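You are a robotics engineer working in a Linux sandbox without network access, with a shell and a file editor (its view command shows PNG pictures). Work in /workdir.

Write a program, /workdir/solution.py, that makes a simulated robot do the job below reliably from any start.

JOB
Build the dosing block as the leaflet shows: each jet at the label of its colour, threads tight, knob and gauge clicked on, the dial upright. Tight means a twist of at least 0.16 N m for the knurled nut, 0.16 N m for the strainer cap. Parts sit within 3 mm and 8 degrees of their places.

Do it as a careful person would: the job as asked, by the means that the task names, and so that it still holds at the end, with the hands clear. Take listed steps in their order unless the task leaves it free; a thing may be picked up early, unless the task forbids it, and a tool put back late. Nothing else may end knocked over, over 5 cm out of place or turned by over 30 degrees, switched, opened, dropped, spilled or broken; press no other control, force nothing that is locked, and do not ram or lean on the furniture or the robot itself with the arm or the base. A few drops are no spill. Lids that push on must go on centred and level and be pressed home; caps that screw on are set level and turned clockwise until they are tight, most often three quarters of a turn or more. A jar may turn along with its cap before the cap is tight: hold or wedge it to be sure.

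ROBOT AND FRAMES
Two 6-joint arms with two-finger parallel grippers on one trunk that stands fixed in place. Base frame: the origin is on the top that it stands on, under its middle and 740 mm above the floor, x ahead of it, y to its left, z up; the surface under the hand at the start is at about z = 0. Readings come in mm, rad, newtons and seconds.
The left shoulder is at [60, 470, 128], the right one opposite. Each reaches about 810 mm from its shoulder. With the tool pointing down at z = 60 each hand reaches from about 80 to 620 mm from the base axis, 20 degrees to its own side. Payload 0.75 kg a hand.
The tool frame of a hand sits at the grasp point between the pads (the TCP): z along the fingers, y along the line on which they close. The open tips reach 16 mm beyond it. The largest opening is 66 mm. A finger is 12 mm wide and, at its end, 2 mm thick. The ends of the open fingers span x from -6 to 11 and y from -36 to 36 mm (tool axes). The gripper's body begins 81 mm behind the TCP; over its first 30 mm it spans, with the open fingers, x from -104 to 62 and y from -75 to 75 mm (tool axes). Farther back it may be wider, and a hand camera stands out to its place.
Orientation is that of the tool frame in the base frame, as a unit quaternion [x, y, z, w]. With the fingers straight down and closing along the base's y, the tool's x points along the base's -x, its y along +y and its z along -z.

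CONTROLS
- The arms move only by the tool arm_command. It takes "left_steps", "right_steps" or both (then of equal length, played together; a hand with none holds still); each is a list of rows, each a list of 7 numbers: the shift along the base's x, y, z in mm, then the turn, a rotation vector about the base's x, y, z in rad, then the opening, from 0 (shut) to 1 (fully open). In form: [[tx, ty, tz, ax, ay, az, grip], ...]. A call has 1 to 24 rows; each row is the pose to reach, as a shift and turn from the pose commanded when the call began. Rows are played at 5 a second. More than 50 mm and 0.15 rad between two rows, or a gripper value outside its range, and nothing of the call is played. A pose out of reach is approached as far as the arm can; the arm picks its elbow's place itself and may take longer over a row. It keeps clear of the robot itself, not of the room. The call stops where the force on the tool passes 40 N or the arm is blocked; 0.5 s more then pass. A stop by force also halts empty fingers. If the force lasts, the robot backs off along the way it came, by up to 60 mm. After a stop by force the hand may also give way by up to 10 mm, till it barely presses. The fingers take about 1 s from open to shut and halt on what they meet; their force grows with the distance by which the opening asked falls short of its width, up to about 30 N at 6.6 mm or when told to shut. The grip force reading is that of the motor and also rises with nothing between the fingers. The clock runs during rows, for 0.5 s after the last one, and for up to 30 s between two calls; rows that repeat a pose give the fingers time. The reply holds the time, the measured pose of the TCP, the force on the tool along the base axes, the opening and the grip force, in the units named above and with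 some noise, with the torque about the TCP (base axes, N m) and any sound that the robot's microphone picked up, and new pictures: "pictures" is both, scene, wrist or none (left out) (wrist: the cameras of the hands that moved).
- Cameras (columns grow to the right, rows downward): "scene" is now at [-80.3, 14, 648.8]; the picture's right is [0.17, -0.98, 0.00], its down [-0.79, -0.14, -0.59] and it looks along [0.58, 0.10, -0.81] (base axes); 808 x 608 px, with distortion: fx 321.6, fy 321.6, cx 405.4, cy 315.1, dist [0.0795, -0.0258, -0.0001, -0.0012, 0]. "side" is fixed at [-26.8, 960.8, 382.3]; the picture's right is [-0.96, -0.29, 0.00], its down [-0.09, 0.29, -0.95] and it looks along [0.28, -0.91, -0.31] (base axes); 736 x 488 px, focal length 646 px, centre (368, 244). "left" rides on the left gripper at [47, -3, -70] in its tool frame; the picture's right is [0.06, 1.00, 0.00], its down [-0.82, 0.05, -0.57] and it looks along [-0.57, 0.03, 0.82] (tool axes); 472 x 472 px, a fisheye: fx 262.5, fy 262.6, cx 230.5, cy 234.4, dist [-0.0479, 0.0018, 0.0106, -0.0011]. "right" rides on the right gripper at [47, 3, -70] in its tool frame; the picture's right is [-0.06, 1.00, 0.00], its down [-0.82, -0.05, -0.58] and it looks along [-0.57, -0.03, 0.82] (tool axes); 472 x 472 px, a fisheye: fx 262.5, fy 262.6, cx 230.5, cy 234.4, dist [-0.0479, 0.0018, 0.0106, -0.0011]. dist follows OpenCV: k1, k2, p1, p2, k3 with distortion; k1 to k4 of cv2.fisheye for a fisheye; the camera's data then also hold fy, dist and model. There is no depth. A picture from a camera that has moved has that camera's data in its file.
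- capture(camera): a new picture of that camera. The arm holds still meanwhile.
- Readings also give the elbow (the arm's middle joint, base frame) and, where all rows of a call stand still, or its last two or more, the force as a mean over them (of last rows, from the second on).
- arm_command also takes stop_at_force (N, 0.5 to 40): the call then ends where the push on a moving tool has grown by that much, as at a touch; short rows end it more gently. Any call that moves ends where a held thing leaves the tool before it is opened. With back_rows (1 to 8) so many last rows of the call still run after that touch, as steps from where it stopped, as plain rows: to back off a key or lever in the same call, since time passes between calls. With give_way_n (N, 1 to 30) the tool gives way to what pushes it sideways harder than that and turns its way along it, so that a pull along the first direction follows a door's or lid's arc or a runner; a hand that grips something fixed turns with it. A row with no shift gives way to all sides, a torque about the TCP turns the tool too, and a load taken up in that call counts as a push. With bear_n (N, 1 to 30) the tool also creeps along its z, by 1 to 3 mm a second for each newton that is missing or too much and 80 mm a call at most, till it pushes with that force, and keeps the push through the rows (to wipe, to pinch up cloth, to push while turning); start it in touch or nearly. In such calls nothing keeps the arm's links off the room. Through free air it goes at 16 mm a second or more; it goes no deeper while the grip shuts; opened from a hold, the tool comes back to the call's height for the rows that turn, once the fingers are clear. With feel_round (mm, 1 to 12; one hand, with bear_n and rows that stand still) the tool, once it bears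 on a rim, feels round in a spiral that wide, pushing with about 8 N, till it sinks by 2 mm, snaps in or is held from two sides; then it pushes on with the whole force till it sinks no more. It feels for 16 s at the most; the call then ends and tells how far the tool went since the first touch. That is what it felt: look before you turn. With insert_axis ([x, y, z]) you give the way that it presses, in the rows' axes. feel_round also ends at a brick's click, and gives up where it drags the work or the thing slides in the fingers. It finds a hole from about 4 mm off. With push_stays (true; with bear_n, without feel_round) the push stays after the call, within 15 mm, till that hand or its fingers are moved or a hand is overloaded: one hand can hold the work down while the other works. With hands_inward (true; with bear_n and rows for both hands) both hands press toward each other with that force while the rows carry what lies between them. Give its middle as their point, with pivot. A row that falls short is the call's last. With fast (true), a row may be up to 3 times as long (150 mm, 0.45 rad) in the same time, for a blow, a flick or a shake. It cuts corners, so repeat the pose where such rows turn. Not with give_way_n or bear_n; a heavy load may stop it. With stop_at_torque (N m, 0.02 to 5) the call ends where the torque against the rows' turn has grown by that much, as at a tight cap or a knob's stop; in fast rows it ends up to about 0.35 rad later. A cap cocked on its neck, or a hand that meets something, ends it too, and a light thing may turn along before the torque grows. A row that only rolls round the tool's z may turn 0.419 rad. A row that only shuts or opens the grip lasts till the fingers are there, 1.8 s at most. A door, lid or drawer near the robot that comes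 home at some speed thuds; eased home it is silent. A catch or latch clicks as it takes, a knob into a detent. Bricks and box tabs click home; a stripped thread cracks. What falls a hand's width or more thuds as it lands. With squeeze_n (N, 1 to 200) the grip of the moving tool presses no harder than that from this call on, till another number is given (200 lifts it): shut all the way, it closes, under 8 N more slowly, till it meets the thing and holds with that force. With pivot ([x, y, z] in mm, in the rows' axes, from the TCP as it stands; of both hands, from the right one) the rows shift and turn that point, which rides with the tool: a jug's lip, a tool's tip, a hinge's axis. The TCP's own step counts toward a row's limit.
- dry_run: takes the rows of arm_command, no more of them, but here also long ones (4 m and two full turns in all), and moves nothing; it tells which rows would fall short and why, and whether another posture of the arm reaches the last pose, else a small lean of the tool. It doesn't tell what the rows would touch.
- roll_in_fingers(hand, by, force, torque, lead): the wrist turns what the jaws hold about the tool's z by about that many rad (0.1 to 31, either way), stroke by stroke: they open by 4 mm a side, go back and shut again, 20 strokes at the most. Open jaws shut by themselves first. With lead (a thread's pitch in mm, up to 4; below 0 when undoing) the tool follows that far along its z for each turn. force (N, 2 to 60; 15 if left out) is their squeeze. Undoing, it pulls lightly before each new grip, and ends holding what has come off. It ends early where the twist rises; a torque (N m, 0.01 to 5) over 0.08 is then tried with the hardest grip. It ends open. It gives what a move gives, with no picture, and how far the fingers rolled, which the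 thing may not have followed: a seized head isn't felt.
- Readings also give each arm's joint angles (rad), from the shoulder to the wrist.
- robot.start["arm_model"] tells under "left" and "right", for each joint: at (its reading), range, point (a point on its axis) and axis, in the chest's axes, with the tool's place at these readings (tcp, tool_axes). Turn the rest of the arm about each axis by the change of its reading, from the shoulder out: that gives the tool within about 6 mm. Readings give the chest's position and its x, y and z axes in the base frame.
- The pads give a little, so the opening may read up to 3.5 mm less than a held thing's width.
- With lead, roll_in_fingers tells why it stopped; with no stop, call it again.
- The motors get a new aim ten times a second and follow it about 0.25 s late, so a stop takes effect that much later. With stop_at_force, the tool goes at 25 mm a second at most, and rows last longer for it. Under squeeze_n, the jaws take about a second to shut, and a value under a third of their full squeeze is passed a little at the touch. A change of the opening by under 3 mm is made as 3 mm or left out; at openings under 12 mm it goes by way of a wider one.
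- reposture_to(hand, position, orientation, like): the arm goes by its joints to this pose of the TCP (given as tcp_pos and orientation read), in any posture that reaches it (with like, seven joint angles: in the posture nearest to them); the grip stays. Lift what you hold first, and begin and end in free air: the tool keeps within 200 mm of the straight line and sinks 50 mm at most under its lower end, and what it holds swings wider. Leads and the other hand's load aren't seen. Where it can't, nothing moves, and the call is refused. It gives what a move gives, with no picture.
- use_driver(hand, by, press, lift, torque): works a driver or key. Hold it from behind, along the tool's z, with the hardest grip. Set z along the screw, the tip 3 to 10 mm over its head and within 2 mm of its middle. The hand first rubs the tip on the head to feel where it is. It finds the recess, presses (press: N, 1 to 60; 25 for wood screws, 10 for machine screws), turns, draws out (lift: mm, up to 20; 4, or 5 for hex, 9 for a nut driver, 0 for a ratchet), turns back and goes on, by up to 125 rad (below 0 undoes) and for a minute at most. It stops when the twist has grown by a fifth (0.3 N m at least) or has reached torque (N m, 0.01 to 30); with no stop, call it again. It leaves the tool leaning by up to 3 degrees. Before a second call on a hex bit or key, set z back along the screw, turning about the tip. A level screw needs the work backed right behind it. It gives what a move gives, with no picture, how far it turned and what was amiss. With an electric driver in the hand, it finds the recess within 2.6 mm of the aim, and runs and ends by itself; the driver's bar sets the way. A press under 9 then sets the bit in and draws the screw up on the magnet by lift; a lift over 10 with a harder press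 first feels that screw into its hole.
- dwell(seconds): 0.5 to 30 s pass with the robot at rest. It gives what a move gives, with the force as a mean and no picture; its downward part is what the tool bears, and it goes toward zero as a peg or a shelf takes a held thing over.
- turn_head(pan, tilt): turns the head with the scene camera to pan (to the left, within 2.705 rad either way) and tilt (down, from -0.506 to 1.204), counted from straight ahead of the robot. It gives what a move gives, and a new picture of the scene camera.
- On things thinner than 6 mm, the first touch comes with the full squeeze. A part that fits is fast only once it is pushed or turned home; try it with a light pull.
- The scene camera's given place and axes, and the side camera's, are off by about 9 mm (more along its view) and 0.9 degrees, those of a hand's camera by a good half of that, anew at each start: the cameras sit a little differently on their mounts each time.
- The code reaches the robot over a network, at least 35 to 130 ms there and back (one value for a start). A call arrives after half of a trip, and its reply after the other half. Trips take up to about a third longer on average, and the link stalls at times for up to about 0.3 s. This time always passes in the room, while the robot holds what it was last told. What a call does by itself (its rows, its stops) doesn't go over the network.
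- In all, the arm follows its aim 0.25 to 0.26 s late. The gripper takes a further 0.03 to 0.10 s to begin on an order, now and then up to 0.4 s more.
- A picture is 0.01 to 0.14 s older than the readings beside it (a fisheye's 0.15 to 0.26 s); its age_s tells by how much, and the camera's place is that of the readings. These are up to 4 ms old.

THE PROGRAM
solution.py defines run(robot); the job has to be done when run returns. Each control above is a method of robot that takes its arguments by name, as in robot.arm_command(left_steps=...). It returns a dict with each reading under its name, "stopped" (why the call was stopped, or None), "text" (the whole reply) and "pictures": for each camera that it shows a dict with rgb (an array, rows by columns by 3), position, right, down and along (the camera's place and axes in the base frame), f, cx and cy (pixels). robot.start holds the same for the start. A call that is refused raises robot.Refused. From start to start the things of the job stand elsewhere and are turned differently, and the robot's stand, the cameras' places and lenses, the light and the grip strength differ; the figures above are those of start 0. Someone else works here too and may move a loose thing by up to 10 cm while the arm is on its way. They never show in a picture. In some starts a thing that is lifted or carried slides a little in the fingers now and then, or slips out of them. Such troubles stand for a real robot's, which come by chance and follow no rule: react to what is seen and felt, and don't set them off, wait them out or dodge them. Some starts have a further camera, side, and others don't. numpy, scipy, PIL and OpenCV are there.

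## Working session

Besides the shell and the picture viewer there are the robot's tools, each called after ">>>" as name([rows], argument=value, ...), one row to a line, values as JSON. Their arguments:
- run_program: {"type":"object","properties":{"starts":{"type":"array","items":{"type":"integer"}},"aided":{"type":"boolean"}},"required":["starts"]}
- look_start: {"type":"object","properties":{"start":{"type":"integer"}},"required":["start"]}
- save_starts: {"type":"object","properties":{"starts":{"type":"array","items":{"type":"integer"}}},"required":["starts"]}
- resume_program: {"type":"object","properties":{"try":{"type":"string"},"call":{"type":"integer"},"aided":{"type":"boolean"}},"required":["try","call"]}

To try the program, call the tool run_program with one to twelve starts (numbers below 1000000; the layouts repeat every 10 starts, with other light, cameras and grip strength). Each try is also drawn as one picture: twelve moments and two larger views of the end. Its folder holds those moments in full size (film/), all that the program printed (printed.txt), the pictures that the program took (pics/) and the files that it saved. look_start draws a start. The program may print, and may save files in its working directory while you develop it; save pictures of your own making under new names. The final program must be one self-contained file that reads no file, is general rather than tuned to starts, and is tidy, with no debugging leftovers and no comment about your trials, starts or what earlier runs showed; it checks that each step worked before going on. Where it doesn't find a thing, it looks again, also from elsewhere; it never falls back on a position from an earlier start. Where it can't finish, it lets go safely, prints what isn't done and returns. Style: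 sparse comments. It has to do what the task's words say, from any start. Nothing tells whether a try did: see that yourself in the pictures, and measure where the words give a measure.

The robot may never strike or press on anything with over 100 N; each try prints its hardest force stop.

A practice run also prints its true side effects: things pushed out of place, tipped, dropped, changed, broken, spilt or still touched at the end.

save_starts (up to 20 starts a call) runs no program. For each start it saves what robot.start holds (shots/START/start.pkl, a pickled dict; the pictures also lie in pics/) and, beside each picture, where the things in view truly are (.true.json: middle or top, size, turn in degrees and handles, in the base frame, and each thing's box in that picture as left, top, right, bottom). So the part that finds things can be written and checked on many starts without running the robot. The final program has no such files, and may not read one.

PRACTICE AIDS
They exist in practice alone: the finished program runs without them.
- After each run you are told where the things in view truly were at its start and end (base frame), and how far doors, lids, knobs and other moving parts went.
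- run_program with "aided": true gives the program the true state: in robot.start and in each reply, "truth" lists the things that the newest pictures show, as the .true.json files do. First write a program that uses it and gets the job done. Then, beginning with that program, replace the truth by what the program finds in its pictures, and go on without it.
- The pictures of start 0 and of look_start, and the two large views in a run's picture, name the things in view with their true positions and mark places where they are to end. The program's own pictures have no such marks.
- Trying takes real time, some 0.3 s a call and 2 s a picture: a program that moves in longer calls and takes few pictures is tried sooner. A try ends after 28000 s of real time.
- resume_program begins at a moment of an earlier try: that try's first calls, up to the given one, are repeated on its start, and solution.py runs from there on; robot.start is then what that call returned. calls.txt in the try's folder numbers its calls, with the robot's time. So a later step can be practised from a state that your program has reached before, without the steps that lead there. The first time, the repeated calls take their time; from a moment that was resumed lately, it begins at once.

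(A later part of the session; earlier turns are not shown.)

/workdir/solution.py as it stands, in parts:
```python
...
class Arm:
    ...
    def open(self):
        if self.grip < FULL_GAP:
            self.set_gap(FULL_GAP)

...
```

```bash
cd /workdir/dev; sed -n 1,470p p4_job.py
```

```text
# ---------------------------------------------------------------- the bench

TABLE = 2.0


def hand_points(gap):
    """Points on the outside of the fingers and of the hand's body, in the tool's frame."""
    fingers = [finger_hull(gap, side, np.arange(0, 61, 6)) for side in (1, -1)]
    boxes = (((40, 62), (-18, 18), -72), ((-104, -40), (-25, 25), -85), ((-40, 40), (-75, 75), -81))
    faces = [[[x, y, z] for x in np.linspace(*xs, 5) for y in np.linspace(*ys, 7)] for xs, ys, z in boxes]
    return np.concatenate(fingers), np.concatenate(faces)


def distance_to(points, pose, layers):
    local = pose.inv()(points)
    across = np.linalg.norm(local[..., :2], axis=-1)
    return np.min([np.hypot((across - radius).clip(0), np.maximum(bottom - local[..., 2], local[..., 2] - top).clip(0))
                   for radius, bottom, top in layers], 0)


def count_near(points, thing):
    return sum(apart(point, thing.middle) < 14 for point in points)


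def clutter(view, points):
    """How sharply the picture's colour changes at these points: a tray's rim or an unknown thing."""
    around = points[..., None, :] + 1.2 * np.array([EX, -EX, EY, -EY])
    colours = view.colours(around)
    change = abs(colours[..., ::2, :] - colours[..., 1::2, :]).sum((-1, -2)) / (colours.sum(-1).mean(-1) + 60)
    return change * view.sees(around).all(-1)


class Bench:
    """What is where."""

    def __init__(self, block, arms):
        self.block = block
        bases = [(Pose(arm.chain.shoulder * [1, 1, 0]), [(108, 0, 100)]) for arm in arms]
        self.robot_parts = [*bases, (Pose(), [(60, 0, 700)])]
        self.loose, self.done, self.views = [], [], []
        self.misses = []  # where the fingers failed to grip
        self.hints = []   # kinds, and where one of them was lost

    @property
    def fitted(self):
        return [Thing(step.kind, self.block.pose * pose) for step, pose in self.done]

    def beyond_block(self, point):
        return float(np.max(abs(self.block.pose.inv()(point)[:2]) - [125, 78]))

    def forget(self, thing):
        self.loose = [other for other in self.loose if other is not thing]

    def observe(self, view, centre, half, sought=None):
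        """Notes the loose things that the picture shows. The sought kind may lie anyhow, also on the block."""
        def on_table(point):
            return (point[0] > 0 and abs(point[1]) < 620 and self.beyond_block(point) > 0
                    and apart(point, view.pose.p) < 1.5 * view.pose.p[2]
                    and all(distance_to(point, *part) > 0 for part in self.robot_parts))

        def on_block(point):
            return self.beyond_block(point) <= -10 and all(apart(point, thing.middle) > 20 for thing in self.fitted)

        found = [thing for kind in KINDS for thing in detect(view, kind, centre, half, TABLE, on_table, kind is sought)]
        if sought:
            found += [thing for thing in detect(view, sought, centre, half, self.block.pose(DECK * EZ)[2], on_block, True)
                      if thing.score > 0.7 or sought is not NUT]
        fresh = []
        for thing in sorted(found, key=lambda thing: -thing.merit):
            def distinct(other):
                return apart(other.middle, thing.middle) > 0.8 * (other.kind.radius + thing.kind.radius)

            if all(map(distinct, fresh)) and count_near(self.misses, thing) < 3:
                fresh.append(thing)
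                self.loose = [*filter(distinct, self.loose), thing]
        say(" observed", [(t.kind.name, *t.middle.round().astype(int).tolist(), round(t.score, 2), round(t.pose.tilt, 1)) for t in fresh])  #D
        return fresh

    def match_block(self, view, held=()):
        """The block's pose as the picture shows it, or None if it is not about where it was."""
        sharp, close, options = view.scale(self.block.pose(DECK * EZ)), (3, 3, 3, 0.01, 0.01, 0.02), []
        for wide in ([], [((10, 10, 1, 0.003, 0.003, 0.08), (14, 12, 9, 7, 5))]):
            block = copy.copy(self.block)
            for spread, reaches in [*wide, (close, (4, 3, 2, 1.5)), (close, (2, 1.5, 1.5))]:
                match = align(view, block.outline(view, [*self.fitted, *held]), view.pose.p * [1, 1, 0] + DECK * EZ,
                              spread, [max(1.5, mm * sharp) for mm in reaches])
                block.pose = match.motion * block.pose
            say("block", match.score, match.seen, block.pose.minus(self.block.pose) * [1, 1, 1, 57.3, 57.3, 57.3], view.pose.p[2])  #D
            remember(block=block.pose)  #D
            if match.score > 0.62:
                options.append((-match.score, block.pose))
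            if match.score > 0.78:
                break
        return cheapest(options)[1]

    def see_block(self, view, held=()):
        """Refines the block's pose. Tells whether the picture shows it there."""
        pose = self.match_block(view, held)
        self.block.pose = pose or self.block.pose
        return pose is not None

    def clearance(self, tool, gap, but=None):
        """The least distance between the hand and anything known."""
        fingers, body = map(tool, hand_points(gap))
        points = np.r_[fingers, body]
        solids = [(thing.pose, thing.kind.layers) for thing in self.loose + self.fitted
                  if thing is not but and norm(thing.pose.p - tool.p) < 220]
        solids += [(self.block.pose * pose, layers) for pose, layers in BOSSES] + self.robot_parts
        block = np.linalg.norm((abs(self.block.pose.inv()(points)) - [113, 67, DECK]).clip(0), axis=1)
        return min(body[:, 2].min() - 8, block.min(), *(distance_to(points, *solid).min() for solid in solids))

    def in_the_way(self, thing, tool):
        """Another loose thing on which the fingers would land, or None."""
        fingers = tool(hand_points(span(thing.kind, tool.inv() * thing.pose) + 14)[0])
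        return next((other for other in self.loose
                     if other is not thing and distance_to(fingers, other.pose, other.kind.layers).min() < 1), None)

    def clear_above(self, tool, gap):
        while self.clearance(tool, gap) < 10 and tool.p[2] < CRUISE:
            tool = tool.up(8)
        return tool

    def free_spots(self, near):
        """Bare, flat places on the table, the best first."""
        points = grid(np.array([250.0, near[1], 1]), 220, 2.5)
        disc = cv2.getStructuringElement(cv2.MORPH_ELLIPSE, (29, 29))
        rough = np.min([cv2.dilate(cv2.blur(np.where(view.sees(points), clutter(view, points), 1), (2, 2)), disc)
                        for view in self.views], 0)
        options = []
        for point, roughness in zip(points[::5, ::5].reshape(-1, 3), rough[::5, ::5].ravel()):
            room = min(self.beyond_block(point) + 15, norm(point) - 75, 470 - point[0],
                       *(apart(thing.middle, point) - thing.kind.radius for thing in self.loose),
                       *(apart(miss, point) + 15 for miss in self.misses))
            if room > 45 and roughness < 0.3:
                options.append((20 * max(roughness, 0.05) + apart(point, near) / 400 - min(room, 75) / 30, point))
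        spots = []
        for cost, point in sorted(options, key=lambda option: option[0]):
            if all(apart(point, spot) > 30 for _, spot in spots):
                spots.append((cost, point))
        return spots


# ---------------------------------------------------------------- picking up and putting down

# How a part may have moved in the fingers: aside, down, and by a tilt.
SLIDES = ((0, 0, 0), (0, 6, 0), (0, 12, 0), (3.5, 0, 0), (-3.5, 0, 0),
          *((0, 0, sign * tilt) for tilt in (0.17, 0.38, *np.arange(0.6, 2.2, 0.15)) for sign in (1, -1)))


def askew(pose):
    """The tool's lean, or the angle between a held part's axis and the fingers."""
    return np.pi - pose.tilt


def endways(held):
    return abs(held.axis[1]) > 0.7


def span(kind, held):
    """The width between the fingers of a part that is held in this pose."""
    return kind.height if endways(held) else kind.width


def grasps(thing, awkward):
    """Tool poses in which the fingers close on the thing's held layer, or on its ends."""
    kind, tilt = thing.kind, thing.pose.tilt
    if tilt < 0.2:
        for yaw, lean in itertools.product(SPINS, (0, 0.17, -0.17, 0.35, -0.35) if awkward else (0,)):
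            R = rot(yaw * EZ) @ rot(lean * EY) @ DOWN
            tips = kind.tips + (kind.height - 8 - kind.tips) * abs(lean) / 0.45
            yield Pose(thing.pose(tips * EZ) - R @ [0 if kind in (NUT, CAP) else PAD, 0, TIP], R)
        return
    _, bottom, top = kind.layers[kind.held]
    middle = thing.pose((bottom + top) / 2 * EZ)
    for yaw in SPINS[::2] if tilt > 2.9 else bearing(thing.pose.axis) + np.array([0, np.pi]):
        for lean in (0, 0.35, -0.35, 0.55, -0.55, 0.68, -0.68, 0.8, -0.8, 0.9, -0.9):
            R = rot(yaw * EZ) @ rot(lean * EY) @ DOWN
            room = middle[2] - thing.lowest - 2 - (TIP_FRONT - PAD) * abs(np.sin(lean))
            yield Pose(middle - R @ [PAD, 0, TIP - min(8, room / np.cos(lean))], R)
    if abs(tilt - np.pi / 2) < 0.25 and kind in (VALVE, STRAINER, *JETS.values()):
        for turn, aside in itertools.product((np.pi / 2, -np.pi / 2), (0, 2, -2)):
            R = rot((bearing(thing.pose.axis) + turn) * EZ) @ DOWN
            yield Pose(thing.middle - R @ [PAD + aside, 0, TIP - kind.radius / 2], R)


class Hand(Arm):
    """An arm that finds, grips and stands things on the bench."""

    bench = load = None
    liking = 0.0  # the angle of the last joint at which it prefers to look and grip

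    def survey(self, turn, reach, sought=None):
        turn *= -np.sign(self.chain.shoulder[1])
        self.look_down(self.chain.shoulder + reach * heading(turn), turn + self.liking, sought)

    def look_down(self, point, yaw, sought=None):
        pose = self.leaned(Pose([point[0], point[1], 190], rot(yaw * EZ) @ DOWN))
        if pose is not None:
            self.open()
            self.travel(pose)
            view = self.look()
            self.bench.views = [*self.bench.views[-11:], view]
            self.bench.observe(view, view.pose.p * [1, 1, 0], 250, sought)

    def hover(self, thing, R):
        pose = Pose([*thing.middle[:2], max(76, thing.middle[2] + thing.kind.height / 2 + 48)], R)
        return self.leaned(self.bench.clear_above(pose, FULL_GAP))

    def rate(self, thing, tool, view):
        """The cost of a grasp."""
        kind, held, joints = thing.kind, tool.inv() * thing.pose, self.solve(tool)
        if joints is None:
            return np.inf
        slant, width = askew(held), span(kind, held)
        room = self.bench.clearance(tool, width + 14, thing)
        cost = 0.1 * abs(joints[5] - self.liking) + 0.05 * abs(joints[5] - self.joints[5])
        cost += 0.4 * max(0, 9 - room) + 5 * (room < 2)
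        if thing.pose.tilt < 0.2:
            cost += 4 * askew(tool)
        elif slant < 0.82 + kind.slack:
            cost += askew(tool) ** 2 + max(0, slant - kind.slack) ** 2
        else:
            cost += askew(tool) ** 2 + (slant - np.pi / 2) ** 2 + 5 + endways(held)
        if 1.2 < thing.pose.tilt < 2.0 and not endways(held):
            shut = tool(hand_points(width + 2)[0])
            cost += 8 * (distance_to(shut, thing.pose, kind.layers).min() == 0)
            cost += 9 * askew(tool) * bool(count_near(self.bench.misses, thing))
        if view is not None:
            low = tool(np.concatenate([hand_points(width + extra)[0] for extra in (2, 5, 8, 11, 14)]))
            low = low[low[:, 2] < 17] * [1, 1, 0] + 9 * EZ
            low = low[view.sees(low) & ~hidden(low, view.pose.p, thing.pose, kind.layers, 2)] if len(low) else low
            if len(low):  # fingers on ground of two colours would pinch a tray's rim too
                cost += 3 * np.mean(clutter(view, low)) + 15 * norm(unit(view.colours(low)).std(0))
        return cost

    def grasp_for(self, thing, view=None, extra=lambda held: 0):
        """The cost and the tool's pose of the best grasp. With a view, it is also tried in a dry run."""
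        if self.hover(thing, rot(bearing(thing.middle - self.chain.shoulder) * EZ) @ DOWN) is None:
            return np.inf, None
        options = []
        for awkward in (False, True):
            rated = [(self.rate(thing, tool, view), tool) for tool in grasps(thing, awkward)]
            options = sorted(((cost + extra(tool.inv() * thing.pose), tool) for cost, tool in rated if cost < np.inf),
                             key=lambda option: option[0])
            if not awkward and thing.pose.tilt < 0.2 and cheapest(rated)[0] > 2:
                continue
            for cost, tool in options[:40 if awkward else 4]:
                if view is None or self.reaches(tool, thing.kind.width + 14):
                    return cost, tool
        return np.inf, None

    def effort(self, thing, relayed=False):
        """The cost of picking the thing up, which is higher if it then has to be put down again."""
        cost, tool = self.grasp_for(thing)
        return cost + 6 * (relayed or not tool or askew(tool) > 0.1 or thing.pose.tilt > 0.2)

    def recognise(self, thing, view):
        """The thing as a close picture shows it, or another of its kind, or None."""
        self.bench.forget(thing)
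        seen = min((other for other in self.bench.observe(view, thing.middle, 120, thing.kind) if other.kind is thing.kind),
                   key=lambda other: apart(other.middle, thing.middle), default=None)
        if seen and (seen.pose.tilt < 0.2 or apart(seen.middle, thing.middle) > 14):
            if seen.kind is STRAINER and thing.pose.tilt - seen.pose.tilt > 2.7:
                seen.turn_over()
            return seen
        same, = settle(view, [Thing(thing.kind, thing.pose)])
        least = seen.score - 0.08 * (seen.pose.axis @ same.pose.axis < -0.8) if seen else 0.52
        if same.score > least and same.colour_share(view) > 0.25 and same.right_way_round(view):
            self.bench.forget(seen)
            self.bench.loose.append(same)
            return same
        return seen

    def inspect(self, thing, extra=lambda held: 0):
        """Looks at a loose thing from close above. Returns it as seen and its grasp, or None."""
        tool = self.grasp_for(thing)[1]
        for attempt in range(4):
            hover = tool and self.hover(thing, swing(tool.axis, -EZ) @ tool.R)
            if hover is None:
                break
            if attempt and apart(thing.middle, self.pose.p) < 14 and (attempt > 2 or abs(tool.minus(self.pose)[5]) < 0.6):
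                return thing, tool
            self.open()
            self.travel(hover, hover.p[2] if apart(hover.p, self.pose.p) < 15 else CRUISE)
            view = self.look()
            thing = self.recognise(thing, view)
            if thing is None:
                break
            thing.refine(view, self.bench.loose)
            tool = self.grasp_for(thing, view, extra)[1]
            say("seen", thing.kind.name, thing.pose.p, thing.pose.tilt * 57.3, thing.score, bearing(thing.pose.R[:, 0]) * 57.3)  #D
            remember(things=[(thing.kind.name, thing.pose)])  #D
        say("inspect failed", thing is None)  #D
        return None

    def pick(self, thing, tool):
        """Grips and lifts the thing."""
        kind, width = thing.kind, span(thing.kind, tool.inv() * thing.pose)
        self.set_gap(width + (8 if count_near(self.bench.misses, thing) % 2 else 14))
        if askew(tool) > 0.2:
            self.travel(tool.up(kind.radius + 20), tool.p[2] + 80)
            before = thing.middle
            thing.fit(self.look(), (2, 2, 1, 0.02, 0.02, 0.05), (3, 2, 1.5, 1))
            say("leaned look", thing.score, thing.middle - before, askew(tool.inv() * thing.pose) * 57.3)  #D
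            remember(things=[(kind.name, thing.pose)])  #D
            tool = Pose(tool.p + (thing.middle - before) * (thing.score > 0.5), tool.R)
        self.approach(tool, np.array([PAD, 0, TIP]))
        self.relax()
        self.bench.forget(thing)
        held = self.pose.inv() * thing.pose
        short = self.pose.p[2] - tool.p[2]
        if short < 5:
            self.set_gap(0)
        say("gripped", self.gap, held.p, "short", short)  #D
        if short >= 5 or not -3.5 < self.gap + kind.give - width < 1.2:
            self.bench.misses.append(thing.middle)
            self.bench.hints.append((kind, thing.middle))
            self.bench.loose.append(thing)
            raise Trouble(f"the fingers did not close cleanly on the {kind.name}")
        self.load = Thing(kind, Pose(R=swing(held.axis, unit(held.axis * ([0, 1, 0] if endways(held) else [1, 0, 1]))) @ held.R))
        self.load.pose.p = held.p * [1, 0, 1] - self.load.middle * [0, 1, 0]
        self.move(self.pose.up(45), 12)

    @property
    def carried(self):
        return Thing(self.load.kind, self.pose * self.load.pose, 1.0)

    @property
    def width(self):
        return span(self.load.kind, self.load.pose)

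    def holds(self):
        return self.load is not None and self.gap > self.width - 5

    def see_load(self):
        """Refines the held thing's pose in the hand. Returns the picture."""
        view = self.look()
        if not self.holds():
            raise Trouble(f"the {self.load.kind.name} slipped out of the fingers")
        kind, before, in_hand = self.load.kind, self.load.pose, view.at(self.mount)
        radius, bottom, top = kind.layers[kind.held]
        around = in_hand.project(before(np.concatenate([circle(z * EZ, radius + 7).points for z in (bottom - 8, top)])))
        in_hand.free = cv2.fillConvexPoly(view.free.copy(), cv2.convexHull(around.round().astype(np.int32)), 1)
        trials, expected = [], None
        unsure = kind is STRAINER and any(lost is kind for lost, _ in self.bench.hints)
        for over, (aside, drop, tilt) in itertools.product(range(1 + unsure), SLIDES):
            trial = Thing(kind, about(np.array([PAD, 0, TIP - 5]), np.array([aside, 0, drop, 0, tilt, 0])) * before)
            if over:
                trial.turn_over()
            play = 0.04 if tilt else 0.03 * (kind.height / 40) ** 2
            trial.fit(in_hand, (2, 0.7, 3, 0.01, play, 1e-4), (3, 2.5, 2, 1.5))
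            trial.fit(in_hand, (1, 0.5, 1.5, 0.005, play / 2, 1e-4), (1, 0.7, 0.5))
            shown = in_hand.sees(trial.outline(in_hand).points).sum()
            expected = expected or max(shown, 1)
            doubt = 0.06 * (bool(trials) + bool(tilt)) + 0.12 * (abs(tilt) > 0.5)
            doubt += unsure and trial.band_at_foot(in_hand) < over
            trials.append((doubt - trial.score * min(1, shown / expected), trial))
        self.load = cheapest(trials)[1]
        if self.load.pose.axis @ before.axis < -0.9: say("TURNED OVER IN THE HAND")  #D
        say("held", [round(t.score, 2) for _, t in trials[:9]], round(max(t.score for _, t in trials[9:]), 2), self.load.pose.p, "moved", self.load.pose.minus(before) * [1, 1, 1, 57.3, 57.3, 57.3], "axis", self.load.pose.axis * 57.3)  #D
        remember(things=[(kind.name, self.pose * self.load.pose)])  #D
        return view

    def release(self):
        """Lets go as widely as there is room, and rises straight."""
        self.relax()
        place, thing = self.pose, self.carried
        self.set_gap(self.width + max((13, 19, 25), key=lambda extra: min(
            extra / 2, self.bench.clearance(place, self.width + extra) + 1)))
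        self.load = None
        for height, elbow in ((8, TAUT), (22, TAUT), (50, BENT)):
            self.move(place.up(height), 12, elbow)
        return thing

    def can_stand(self):
        return askew(self.load.pose) < 0.9 + self.load.kind.slack

    def resting_poses(self, spot):
        """Poses for the held thing on that spot: standing if the hand can do that, else lying or on its head."""
        kind, held = self.load.kind, self.load.pose
        if self.can_stand():
            R = rot(unit(np.cross(EZ, held.R[2])) * np.clip(askew(held) - 0.55, 0, kind.slack))
        elif askew(held) > 2.8:
            R = DOWN
        else:
            axis, lean = DOWN @ held.axis, max(kind.leans)
            R = swing(axis, np.sin(lean) * heading(bearing(axis)) + np.cos(lean) * EZ) @ DOWN @ held.R
        things = [Thing(kind, Pose(R=rot(spin * EZ) @ R)) for spin in SPINS]
        return [Pose(spot - thing.middle * [1, 1, 0] - thing.lowest * EZ, thing.pose.R) for thing in things]

    def resting_place(self, taker):
        """Where to put the held thing so that the taker can grip it well."""
        kind, options = self.load.kind, []
        spots = self.bench.free_spots(np.array([200.0, 0, 0]) if taker is not self else (self.pose.p + [200, 0, 0]) / 2)
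        for rank, spot in spots:
            here = []
            for goal in self.resting_poses(spot):
                tool = goal * self.load.pose.inv()
                joints = self.solve(tool)
                if joints is not None and self.solve(tool.up(40), TAUT) is not None:
                    room = self.bench.clearance(tool, self.width + 14)
                    here.append((rank + 0.1 * abs(joints[5]) + 0.4 * max(0, 12 - room) + 9 * (room < 2), goal))
            if not self.can_stand():
                options += [(cost + taker.grasp_for(Thing(kind, goal))[0], goal) for cost, goal in here[::2]]
            elif here:
                cost, goal = cheapest(here)
                options.append((cost + taker.effort(Thing(kind, Pose(spot))), goal))
            options.sort(key=lambda option: option[0])
            while options and (options[0][0] < rank + 1 or len(options) > 80 or spot is spots[-1][1]):
                cost, goal = options.pop(0)
                if cost < np.inf and self.reaches(goal * self.load.pose.inv(), self.width + 14):
                    say("spot", goal.p, goal.axis, cost)  #D
                    return goal
        raise Trouble("there is no free place on the table")

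    def put_down(self, taker):
        self.rise(CRUISE)
        for _ in range(3):
            goal = self.resting_place(taker)
            self.travel(goal.up(35) * self.load.pose.inv())
            view = self.see_load()
            carried = self.carried
            others = [thing for thing in self.bench.observe(view, goal.p, 60) if apart(thing.middle, goal.p) < 45]
            for thing in others:
                behind = hidden(thing.middle[None], view.pose.p, carried.pose, carried.kind.layers, 4)[0]
                if behind or thing.kind is carried.kind:
                    self.bench.forget(thing)
            if carried.pose.axis @ goal.axis > 0.98 and not any(thing in self.bench.loose for thing in others):
                break
        held = self.load.pose
        if not self.approach(goal.up(9) * held.inv(), held.p):
            self.lower(goal.up(-9) * held.inv(), held.p, push=max(2.5, 6 - self.drag), stride=1.5)
        if self.carried.lowest > 14:
            self.bench.misses.append(goal.p)
            raise Trouble(f"the {self.load.kind.name} does not come down on the table")
        thing = self.release()
        self.bench.loose.append(thing)
        say("put down", thing.pose.p, thing.pose.axis * 57.3)  #D


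# ---------------------------------------------------------------- the job

WRIST_END, LEAD, THREAD, TIGHT = 2.55, 1.5, 17.0, 0.23
NEAR_VIEWS = ((0.6, 450), (0.8, 290), (0.2, 190), (0.1, 320))  # turn inward and reach, from the shoulder
FAR_VIEWS = ((0.0, 240), (0.0, 450), (0.85, 560), (1.1, 450), (1.3, 330), (1.1, 190))


@dataclass
class Step:
    """A part and its place. Heights are those of its foot, in the block's frame."""
    kind: Kind
    site: np.ndarray
    clear: float       # top of what stands there before it
    entry: float       # where it would land on a rim if it were off centre
    seat: float
    fastening: str = None
    travel: float = 0.0  # how far fastening takes it down

    @property
    def rest(self):
        return self.seat + self.travel

    @property
    def place(self):
        return Pose([*self.site[:2], self.seat])


def plan(colours):
```

```bash
cd /workdir/dev; sed -n 471,880p p4_job.py
```

```text
    rim = PORTS[0][2]
    shoulder = rim + VALVE.height - VALVE.layers[0][2]
    jet_seat = shoulder - JETS["red"].layers[0][2]
    jet_top, pin_top, sieve_seat = jet_seat + JETS["red"].height, SPINDLE[2] + 12, DECK + 5
    sieve_top, tail_top = sieve_seat + STRAINER.height, shoulder + TAIL.height
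    return [*(Step(VALVE, port, rim, rim, shoulder - VALVE.height) for port in PORTS),
            *(Step(JETS[colour], port, shoulder, shoulder, jet_seat) for colour, port in zip(colours, PORTS)),
            *(Step(TAIL, port, jet_top, jet_top, shoulder) for port in PORTS),
            *(Step(NUT, port, tail_top, shoulder + TAIL.layers[0][2], rim - 7.6, "screw", 4.8) for port in PORTS),
            Step(STRAINER, STRAINER_PORT, STRAINER_PORT[2], STRAINER_PORT[2], sieve_seat),
            Step(CAP, STRAINER_PORT, sieve_top, sieve_top, STRAINER_PORT[2] - 7.6, "screw", 4.8),
            Step(GAUGE, SOCKET, SOCKET[2], SOCKET[2], SOCKET[2] - 10.2, "click", 1.6),
            Step(KNOB, SPINDLE, pin_top, pin_top, SPINDLE[2] + 0.3, "click", 1.6)]


class Job:
    def __init__(self, robot):
        self.robot = robot
        self.hands = [Hand(robot, "left"), Hand(robot, "right")]
        self.bench, self.steps = None, []

    @property
    def block(self):
        return self.bench.block

    @property
    def remaining(self):
        return self.steps[len(self.bench.done):]

    def use(self, hand):
        for other in self.hands:
            if other is not hand:
                other.park()
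        return hand

    # ------------------------------------------------------------ finding

    def spot_block(self, fresh):
        """The block as the head's camera shows it."""
        if not fresh:
            score, block = find_block(View(self.robot.start["pictures"]["scene"]), np.array([300.0, 0, 0]), 260)
            if score > 0.6:
                return block
        for hand in self.hands:
            hand.park()
        for pan in (0.2, -0.3, 0.6):
            picture = self.robot.turn_head(pan=pan, tilt=1.0)["pictures"]["scene"]
            score, block = find_block(View(picture), np.array([300.0, 0, 0]), 300)
            if score > 0.5:
                return block
        raise Trouble("the dosing block is not to be seen")

    def prepare(self, fresh):
        if self.bench and not fresh:  #D
            return  #D
        block = self.spot_block(fresh)
        self.bench, self.steps = Bench(block, self.hands), plan(block.colours)
        self.hands.sort(key=lambda hand: norm(hand.chain.shoulder - block.pose.p))
        for hand in self.hands:
            hand.bench = self.bench
            calibrate(self.use(hand), block, known=hand is not self.hands[0])
            for turn, reach in NEAR_VIEWS:
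                hand.survey(turn, reach)
        say("loose", [(t.kind.name, *t.pose.p.round().astype(int).tolist()) for t in self.bench.loose])  #D

    def find_block_again(self, hand):
        last = self.block.pose
        for yaw, height in ((0, 240), (1.6, 240), (-1.6, 280)):
            yaw += bearing(last.p - hand.chain.shoulder)
            hand.travel(hand.leaned(Pose(last.p * [1, 1, 0] + height * EZ, rot(yaw * EZ) @ DOWN), 1.0) or hand.pose)
            view = hand.look()
            _, block = find_block(view, last.p, 130, colours=self.block.colours)
            if block is not None:
                self.block.pose = Pose([*block.pose.p[:2], last.p[2]], rot(bearing(block.pose.R[:, 0]) * EZ))
                if self.bench.see_block(view):
                    return
            self.block.pose = last
        raise Trouble("the dosing block is not to be seen")

    def search(self, kind):
        """Looks round more and more widely, and pauses after each look."""
        yield
        visited = []
        for lost, point in self.bench.hints[::-1]:
            if lost is kind and len(visited) < 3 and all(apart(point, other) > 60 for other in visited):
                visited.append(point)
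                hand = min(self.hands, key=lambda hand: norm(hand.chain.shoulder - point))
                for turn in (0, 2.1, -2.1):
                    yield self.use(hand).look_down(point, bearing(point - hand.chain.shoulder) + turn, kind)
        for hand in sorted(self.hands, key=lambda hand: sum(apart(hand.chain.shoulder, point) for point in visited[:1])):
            for turn, reach in NEAR_VIEWS + FAR_VIEWS:
                yield self.use(hand).survey(turn, reach, kind)
        self.bench.misses.clear()

    def take(self, fitter, step, handed):
        """Finds the step's part and picks it up, or what is in the way of that.
        The more often it has been handed on, the more the fitter is preferred."""
        def effort(hand):
            helper = hand is not fitter
            return hand.effort(thing, helper) + 2 * handed * helper + apart(thing.middle, hand.chain.shoulder) / 250

        def awkwardness(held):
            return min(9, self.spin_for(hand, step, held)[0] / 2) if step.kind is GAUGE and hand is fitter else 0

        tried = []
        for _ in self.search(step.kind):
            while things := [thing for thing in self.bench.loose
                             if thing.kind is step.kind and count_near(tried, thing) < 1 + (thing.merit > 0.6)]:
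                thing = max(things, key=lambda thing: thing.merit)
                hand = sorted(self.hands, key=effort)[count_near(tried, thing)]
                tried.append(thing.middle)
                found = hand.grasp_for(thing)[1] and self.use(hand).inspect(thing, awkwardness)
                if other := found and self.bench.in_the_way(*found):
                    say("in the way", other.kind.name)  #D
                    found = hand.inspect(other) or hand.inspect(found[0], awkwardness)
                if found:
                    return hand.pick(*found)
                if thing.merit > 0.7:
                    self.bench.hints.append((step.kind, thing.middle))
        raise Trouble(f"no {step.kind.name} is to be found within reach")

    def fetch(self, fitter, step):
        """Gets the step's part upright into the fitter's fingers."""
        for handed in range(7):
            for hand in self.hands:
                if hand is fitter and hand.load and hand.load.kind is step.kind and askew(hand.load.pose) < 0.2:
                    return
                if hand.load:
                    hand.put_down(fitter)
            self.take(fitter, step, handed)
        raise Trouble(f"the {step.kind.name} cannot be gripped upright")

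    # ------------------------------------------------------------ fitting

    def tool_for(self, step, held, height, spin):
        """The tool's pose with the part's foot at that height over its place."""
        tops = [pose(done.kind.height * EZ) for done, pose in self.bench.done if done.site is step.site]
        middle = (tops[-1] + step.site) / 2 if tops and not step.fastening else step.site
        return self.block.pose * Pose([middle[0], middle[1], height], rot(spin * EZ)) * held.inv()

    def spin_for(self, hand, step, held):
        """The cost and the angle of the part's turn with which the camera sees the block best."""
        options = []
        for spin in [0.0] if step.kind is GAUGE else SPINS:
            tool = self.tool_for(step, held, step.seat, spin)
            joints = hand.solve(tool, STRAIGHT)
            if joints is not None:
                eye = self.block.pose.inv()(tool(hand.mount.p))
                cost = norm(eye[:2] * [0.6, 1]) / 40 + max(0, abs(joints[5]) - 2.2)
                cost += 0.4 * max(0, 6 - self.bench.clearance(tool.up(3), step.kind.width + 10))
                options.append((cost + (step.fastening == "screw") * max(0, joints[5] - 0.8), spin))
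        return cheapest(options)

    def fitter_for(self, step):
        point = self.block.pose([*step.site[:2], step.seat + step.kind.tips + TIP])
        for elbow, hand in itertools.product((TAUT, STRAIGHT), self.hands):
            if hand.solve(Pose(point, rot(bearing(point - hand.chain.shoulder) * EZ) @ DOWN), elbow) is not None:
                return hand
        raise Trouble("the block is out of reach")

    def foot(self, hand):
        """The height of the held part's foot on the block."""
        return self.block.pose.inv()(hand.pose(hand.load.pose.p))[2]

    def hover_for(self, hand, step):
        """The angle of the held part's turn, and the tool's pose with the part over its place."""
        spin = self.spin_for(hand, step, hand.load.pose)[1]
        if spin is None:
            hand.put_down(hand)
            raise Trouble(f"the {step.kind.name} has to be gripped another way")
        return spin, self.tool_for(step, hand.load.pose, step.clear + 22, spin)

    def insert(self, hand, step):
        """Sets the held part into its place, and keeps hold of it."""
        spin, hover = self.hover_for(hand, step)
        hand.travel(hover.up(max(0, CRUISE - hover.p[2])))
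        if not self.bench.match_block(hand.look(), [hand.carried]):
            self.find_block_again(hand)
            spin, hover = self.hover_for(hand, step)
        hand.travel(hover)
        view = hand.see_load()
        held = hand.load.pose
        if hand.load.score < 0.45 or askew(held) > 0.2:
            hand.put_down(hand)
            raise Trouble(f"the {step.kind.name} has shifted in the fingers")
        if not self.bench.see_block(view, [hand.carried]):
            self.find_block_again(hand)
            raise Trouble("the block has been moved")
        touched = hand.approach(self.tool_for(step, held, step.clear + 3, spin), held.p)
        for height, stride in ((step.entry + 2, 6), (step.entry - 3, 1.5), (step.rest - 6, 3.5)):
            touched = touched or hand.lower(self.tool_for(step, held, height, spin), held.p, stride=stride)
        say("foot", self.block.pose.inv()(hand.pose(held.p)) - [*step.site[:2], step.rest], touched, "drag", hand.drag)  #D
        if touched and hand.holds() and min(step.rest + 3.5, step.entry - 7.5) < self.foot(hand) < step.entry + 4:
            hand.play(np.zeros((4, 6)), bear_n=8, feel_round=3)
            say("felt", self.foot(hand) - step.rest, hand.reply["text"][:200])  #D
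        if not touched or not hand.holds() or self.foot(hand) > step.rest + 3.5:
            raise Trouble(f"the {step.kind.name} did not go into its place")

    def stroke(self, hand, turned, twists):
        """Turns the held part on by one stroke of the wrist. Tells whether it became tight."""
        while hand.joints[5] > 0.2 - WRIST_END:
            angle, free = min(0.9, hand.joints[5] + WRIST_END), np.median(twists)
            late = turned + WRIST_END - hand.joints[5] + angle > THREAD
            feed = -LEAD * angle / (2 * np.pi) + np.clip(0.15 * (hand.force[2] - (2.0 if turned else 5.0)), -0.6, 0.6)
            reply = hand.roll(angle, np.r_[feed * EZ, 0, 0, 0], 0.06 if late else 0.14, stop_at_torque=0.14)
            say(" turn", turned + WRIST_END - hand.joints[5], hand.twist, hand.force, self.foot(hand), hand.pose.axis[:2] * 57.3)  #D
            twists.append(hand.twist)
            nudges = 6 * bool(reply["stopped"])
            while (nudges > 0 or hand.twist > free + 0.1) and hand.joints[5] > -0.25 - WRIST_END:
                before, nudges = hand.twist, nudges - 1
                hand.roll(0.025 if before < free + TIGHT else 0.005)
                say(" nudge", hand.joints[5], hand.twist, hand.force, self.foot(hand))  #D
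                if min(before, hand.twist) > free + TIGHT:
                    say("tight", before, hand.twist, free, "turned", turned + WRIST_END - hand.joints[5], "foot", self.foot(hand))  #D
                    return True
        return False

    def screw(self, hand, step, turned):
        """Turns the part tight, stroke by stroke. A stroke that jams too early is taken back."""
        hand.relax()
        twists, part = [], hand.carried.pose
        start = place = Pose(part(step.kind.tips * EZ) + TIP * EZ, self.block.pose.R @ DOWN)
        for _ in range(9):
            hand.set_gap(step.kind.width + 17)
            hand.unwind(WRIST_END, place)
            twists.append(max(0.03, abs(hand.twist)))
            hand.load.pose = hand.pose.inv() * Pose(place(TIP * EZ) - step.kind.tips * EZ, part.R)
            hand.set_gap(0)
            if not hand.holds():
                break
            hand.bear(2.0 if turned else 5.0)
            tight = self.stroke(hand, turned, twists)
            angle = WRIST_END - hand.joints[5]
            if tight and turned + angle > THREAD:
                hand.roll(-0.06)
                return
            if tight:
                say("JAM", turned, angle)  #D
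                hand.roll(-angle, np.r_[LEAD * angle / (2 * np.pi) * EZ, 0, 0, 0])
            else:
                turned += angle
            place = Pose(start.p + np.clip(hand.pose.p - start.p, [-1.5, -1.5, -7], [1.5, 1.5, 0]), start.R)
        if not hand.shift(np.r_[15 * EZ, 0, 0, 0], 2, stop_at_force=10)["stopped"]:
            raise Trouble(f"the {step.kind.name} does not take on its thread")
        print(f"the {step.kind.name} is on its thread, but did not get tight as it should")

    def press(self, hand, step):
        """Pushes down till the part snaps in, but not much deeper than that takes."""
        start = hand.pose.p[2]
        for _ in range(30):
            if hand.snapped or hand.force[2] > 35 or hand.pose.p[2] < start - step.travel - 3:
                break
            hand.play([[0, 0, -1.5, 0, 0, 0]])
            say(" press", hand.force, hand.pose.p[2] - start, hand.sounds)  #D

    def click(self, hand, step):
        """Pushes the part home: in the grip, and with the shut fingertips if it still has not clicked."""
        self.press(hand, step)
        hand.release()
        for _ in range(3):
            if not hand.snapped:
                hand.set_gap(0)
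                top = self.block.pose([*step.site[:2], step.rest + step.kind.height])
                tool = Pose(top - hand.pose.R @ [PAD, 0, TIP], hand.pose.R)
                if hand.approach(tool.up(4), np.zeros(3)) or hand.lower(tool.up(-6), np.zeros(3), stride=1.5):
                    self.press(hand, step)
                hand.relax()
                hand.move(hand.pose.up(35), 12)

    def seen_in_place(self, hand, step):
        """The part's pose on the block, and whether that is its place. The pose is None if it does not show."""
        seat, pose, points = step.place, None, []
        below = [thing for thing in self.bench.fitted
                 if thing.kind is not step.kind or apart(thing.middle, self.block.pose(step.site)) > 20]
        hand.open()
        for turn in (0, 1.2, -2.4):
            if turn:
                hand.travel(hand.leaned(Pose(hand.pose.p, rot(turn * EZ) @ hand.pose.R)) or hand.pose, hand.pose.p[2] + 20)
            view = hand.look()
            if not self.bench.see_block(view, [Thing(step.kind, self.block.pose * seat)]) and turn:
                self.find_block_again(hand)
                view = hand.look()
            thing = Thing(step.kind, self.block.pose * seat)
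            thing.fit(view, (1.5, 1.5, 3, 0.03, 0.03, 1e-4), (3, 2, 1.5, 1, 0.7), below)
            say("PLACED", step.kind.name, thing.score, (self.block.pose.inv() * thing.pose).minus(seat) * [1, 1, 1, 57.3, 57.3, 57.3])  #D
            remember(things=[(step.kind.name, thing.pose)])  #D
            if thing.score > 0.5:
                pose = self.block.pose.inv() * thing.pose
                points.append(pose.p)
                pose.p = np.median(points, 0)
                if apart(pose.p, seat.p) < 3 and -3 < pose.p[2] - seat.p[2] < 3.7 and pose.tilt < 0.13 and (
                        step.fastening or thing.right_way_round(view)):
                    return pose, True
        return pose, False

    def misplaced(self, step, pose):
        """Notes where to look for a part that does not sit rightly."""
        self.bench.hints.append((step.kind, self.block.pose(step.site)))
        if pose is not None:
            self.bench.loose.append(Thing(step.kind, self.block.pose * pose, 1.0))
        return Trouble(f"the {step.kind.name} does not sit rightly in its place")

    def tighten(self, hand, step):
        """Screws the part on, and goes on with that if the pictures show it out of its place."""
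        for again in range(3):
            self.screw(hand, step, THREAD * bool(again))
            self.bench.done.append((step, step.place))
            hand.release()
            pose, placed = self.seen_in_place(hand, step)
            if placed or pose is None or again == 2:
                break
            self.bench.done.pop()
            part = self.block.pose * Pose([*step.site[:2], pose.p[2]])
            hand.set_gap(step.kind.width + 17)
            hand.approach(Pose(part((step.kind.tips + TIP) * EZ), swing(hand.pose.axis, -EZ) @ hand.pose.R), np.zeros(3))
            hand.load = Thing(step.kind, hand.pose.inv() * part)
        if not placed:
            print(f"the pictures do not confirm the {step.kind.name}'s place")

    def clip_on(self, hand, step):
        """Clicks the part on. If it then sits wrongly, it counts as loose, to be taken off and set anew."""
        self.bench.done.append((step, step.place))
        self.click(hand, step)
        pose, placed = self.seen_in_place(hand, step)
        placed = placed and (step.kind is not GAUGE or abs(bearing(pose.R[:, 0])) < 0.11)
        if not placed and (pose is not None or not hand.snapped):
            self.bench.done.pop()
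            raise self.misplaced(step, pose)
        if not placed:
            print(f"the pictures do not confirm the {step.kind.name}'s place")
        if not hand.snapped:
            print(f"the {step.kind.name} was pressed home, but no click was heard")

    def leave(self, hand, step):
        """Lets go of a part that sits loosely, and checks it."""
        hand.release()
        pose, placed = self.seen_in_place(hand, step)
        if not placed:
            raise self.misplaced(step, pose)
        self.bench.done.append((step, pose))

    def fit_next(self, attempt):
        for step in self.remaining[:1]:
            hand = self.fitter_for(step)
            for other in self.hands:
                other.liking = 1.5 * np.sin(2.2 * attempt)
            if hand.load and attempt % 2 == 0:
                hand.put_down(hand)
            if attempt % 4 == 2:
                self.find_block_again(self.use(hand))
            self.fetch(hand, step)
            hand.sounds = ""
            self.insert(self.use(hand), step)
            checkpoint(self)  #D
            {"screw": self.tighten, "click": self.clip_on, None: self.leave}[step.fastening](hand, step)

    def recover(self):
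        """Gets the hands clear of the work, with what they still hold."""
        for hand in self.hands:
            if hand.load:
                hand.set_gap(0)
                if not hand.holds():
                    self.bench.hints.append((hand.load.kind, hand.pose.p))
                    hand.load = None
            if not hand.load and hand.grip == 0:
                hand.set_gap(hand.gap + 12)
            hand.rise(CRUISE)

    def persist(self, action, tries):
        for attempt in range(tries):
            try:
                if attempt:
                    self.recover()
                return action(attempt)
            except Exception as trouble:
                if not isinstance(trouble, Trouble): print(traceback.format_exc())  #D
                print(f"attempt {attempt + 1}: {trouble}")
            if any(hand.stretched for hand in self.hands):
                break
        raise Trouble("gave up")

    def withdraw(self, _):
        self.recover()
        for hand in self.hands:
            if hand.load:
                self.use(hand).put_down(hand)
        for hand in self.hands:
            hand.park()

    def work(self):
        try:
            self.persist(self.prepare, 4)
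            while self.remaining:
                checkpoint(self)  #D
                self.persist(self.fit_next, 12)
        except Trouble:
            print("not done:", ", ".join(step.kind.name for step in self.remaining) if self.bench else "everything")
        try:
            self.persist(self.withdraw, 4)
        except Trouble:
            print("the hands could not be withdrawn")


def run(robot):
    Job(robot).work()
```

```bash
cd /workdir; cp solution.py dev/final_44.py; md5sum solution.py; grep -n "say(\|remember(\|checkpoint\|traceback\|pickle" solution.py | head; python -c "import ast;ast.parse(open('solution.py').read())"
```

```text
db4b424f8786600b0a721eace43109af  solution.py
```

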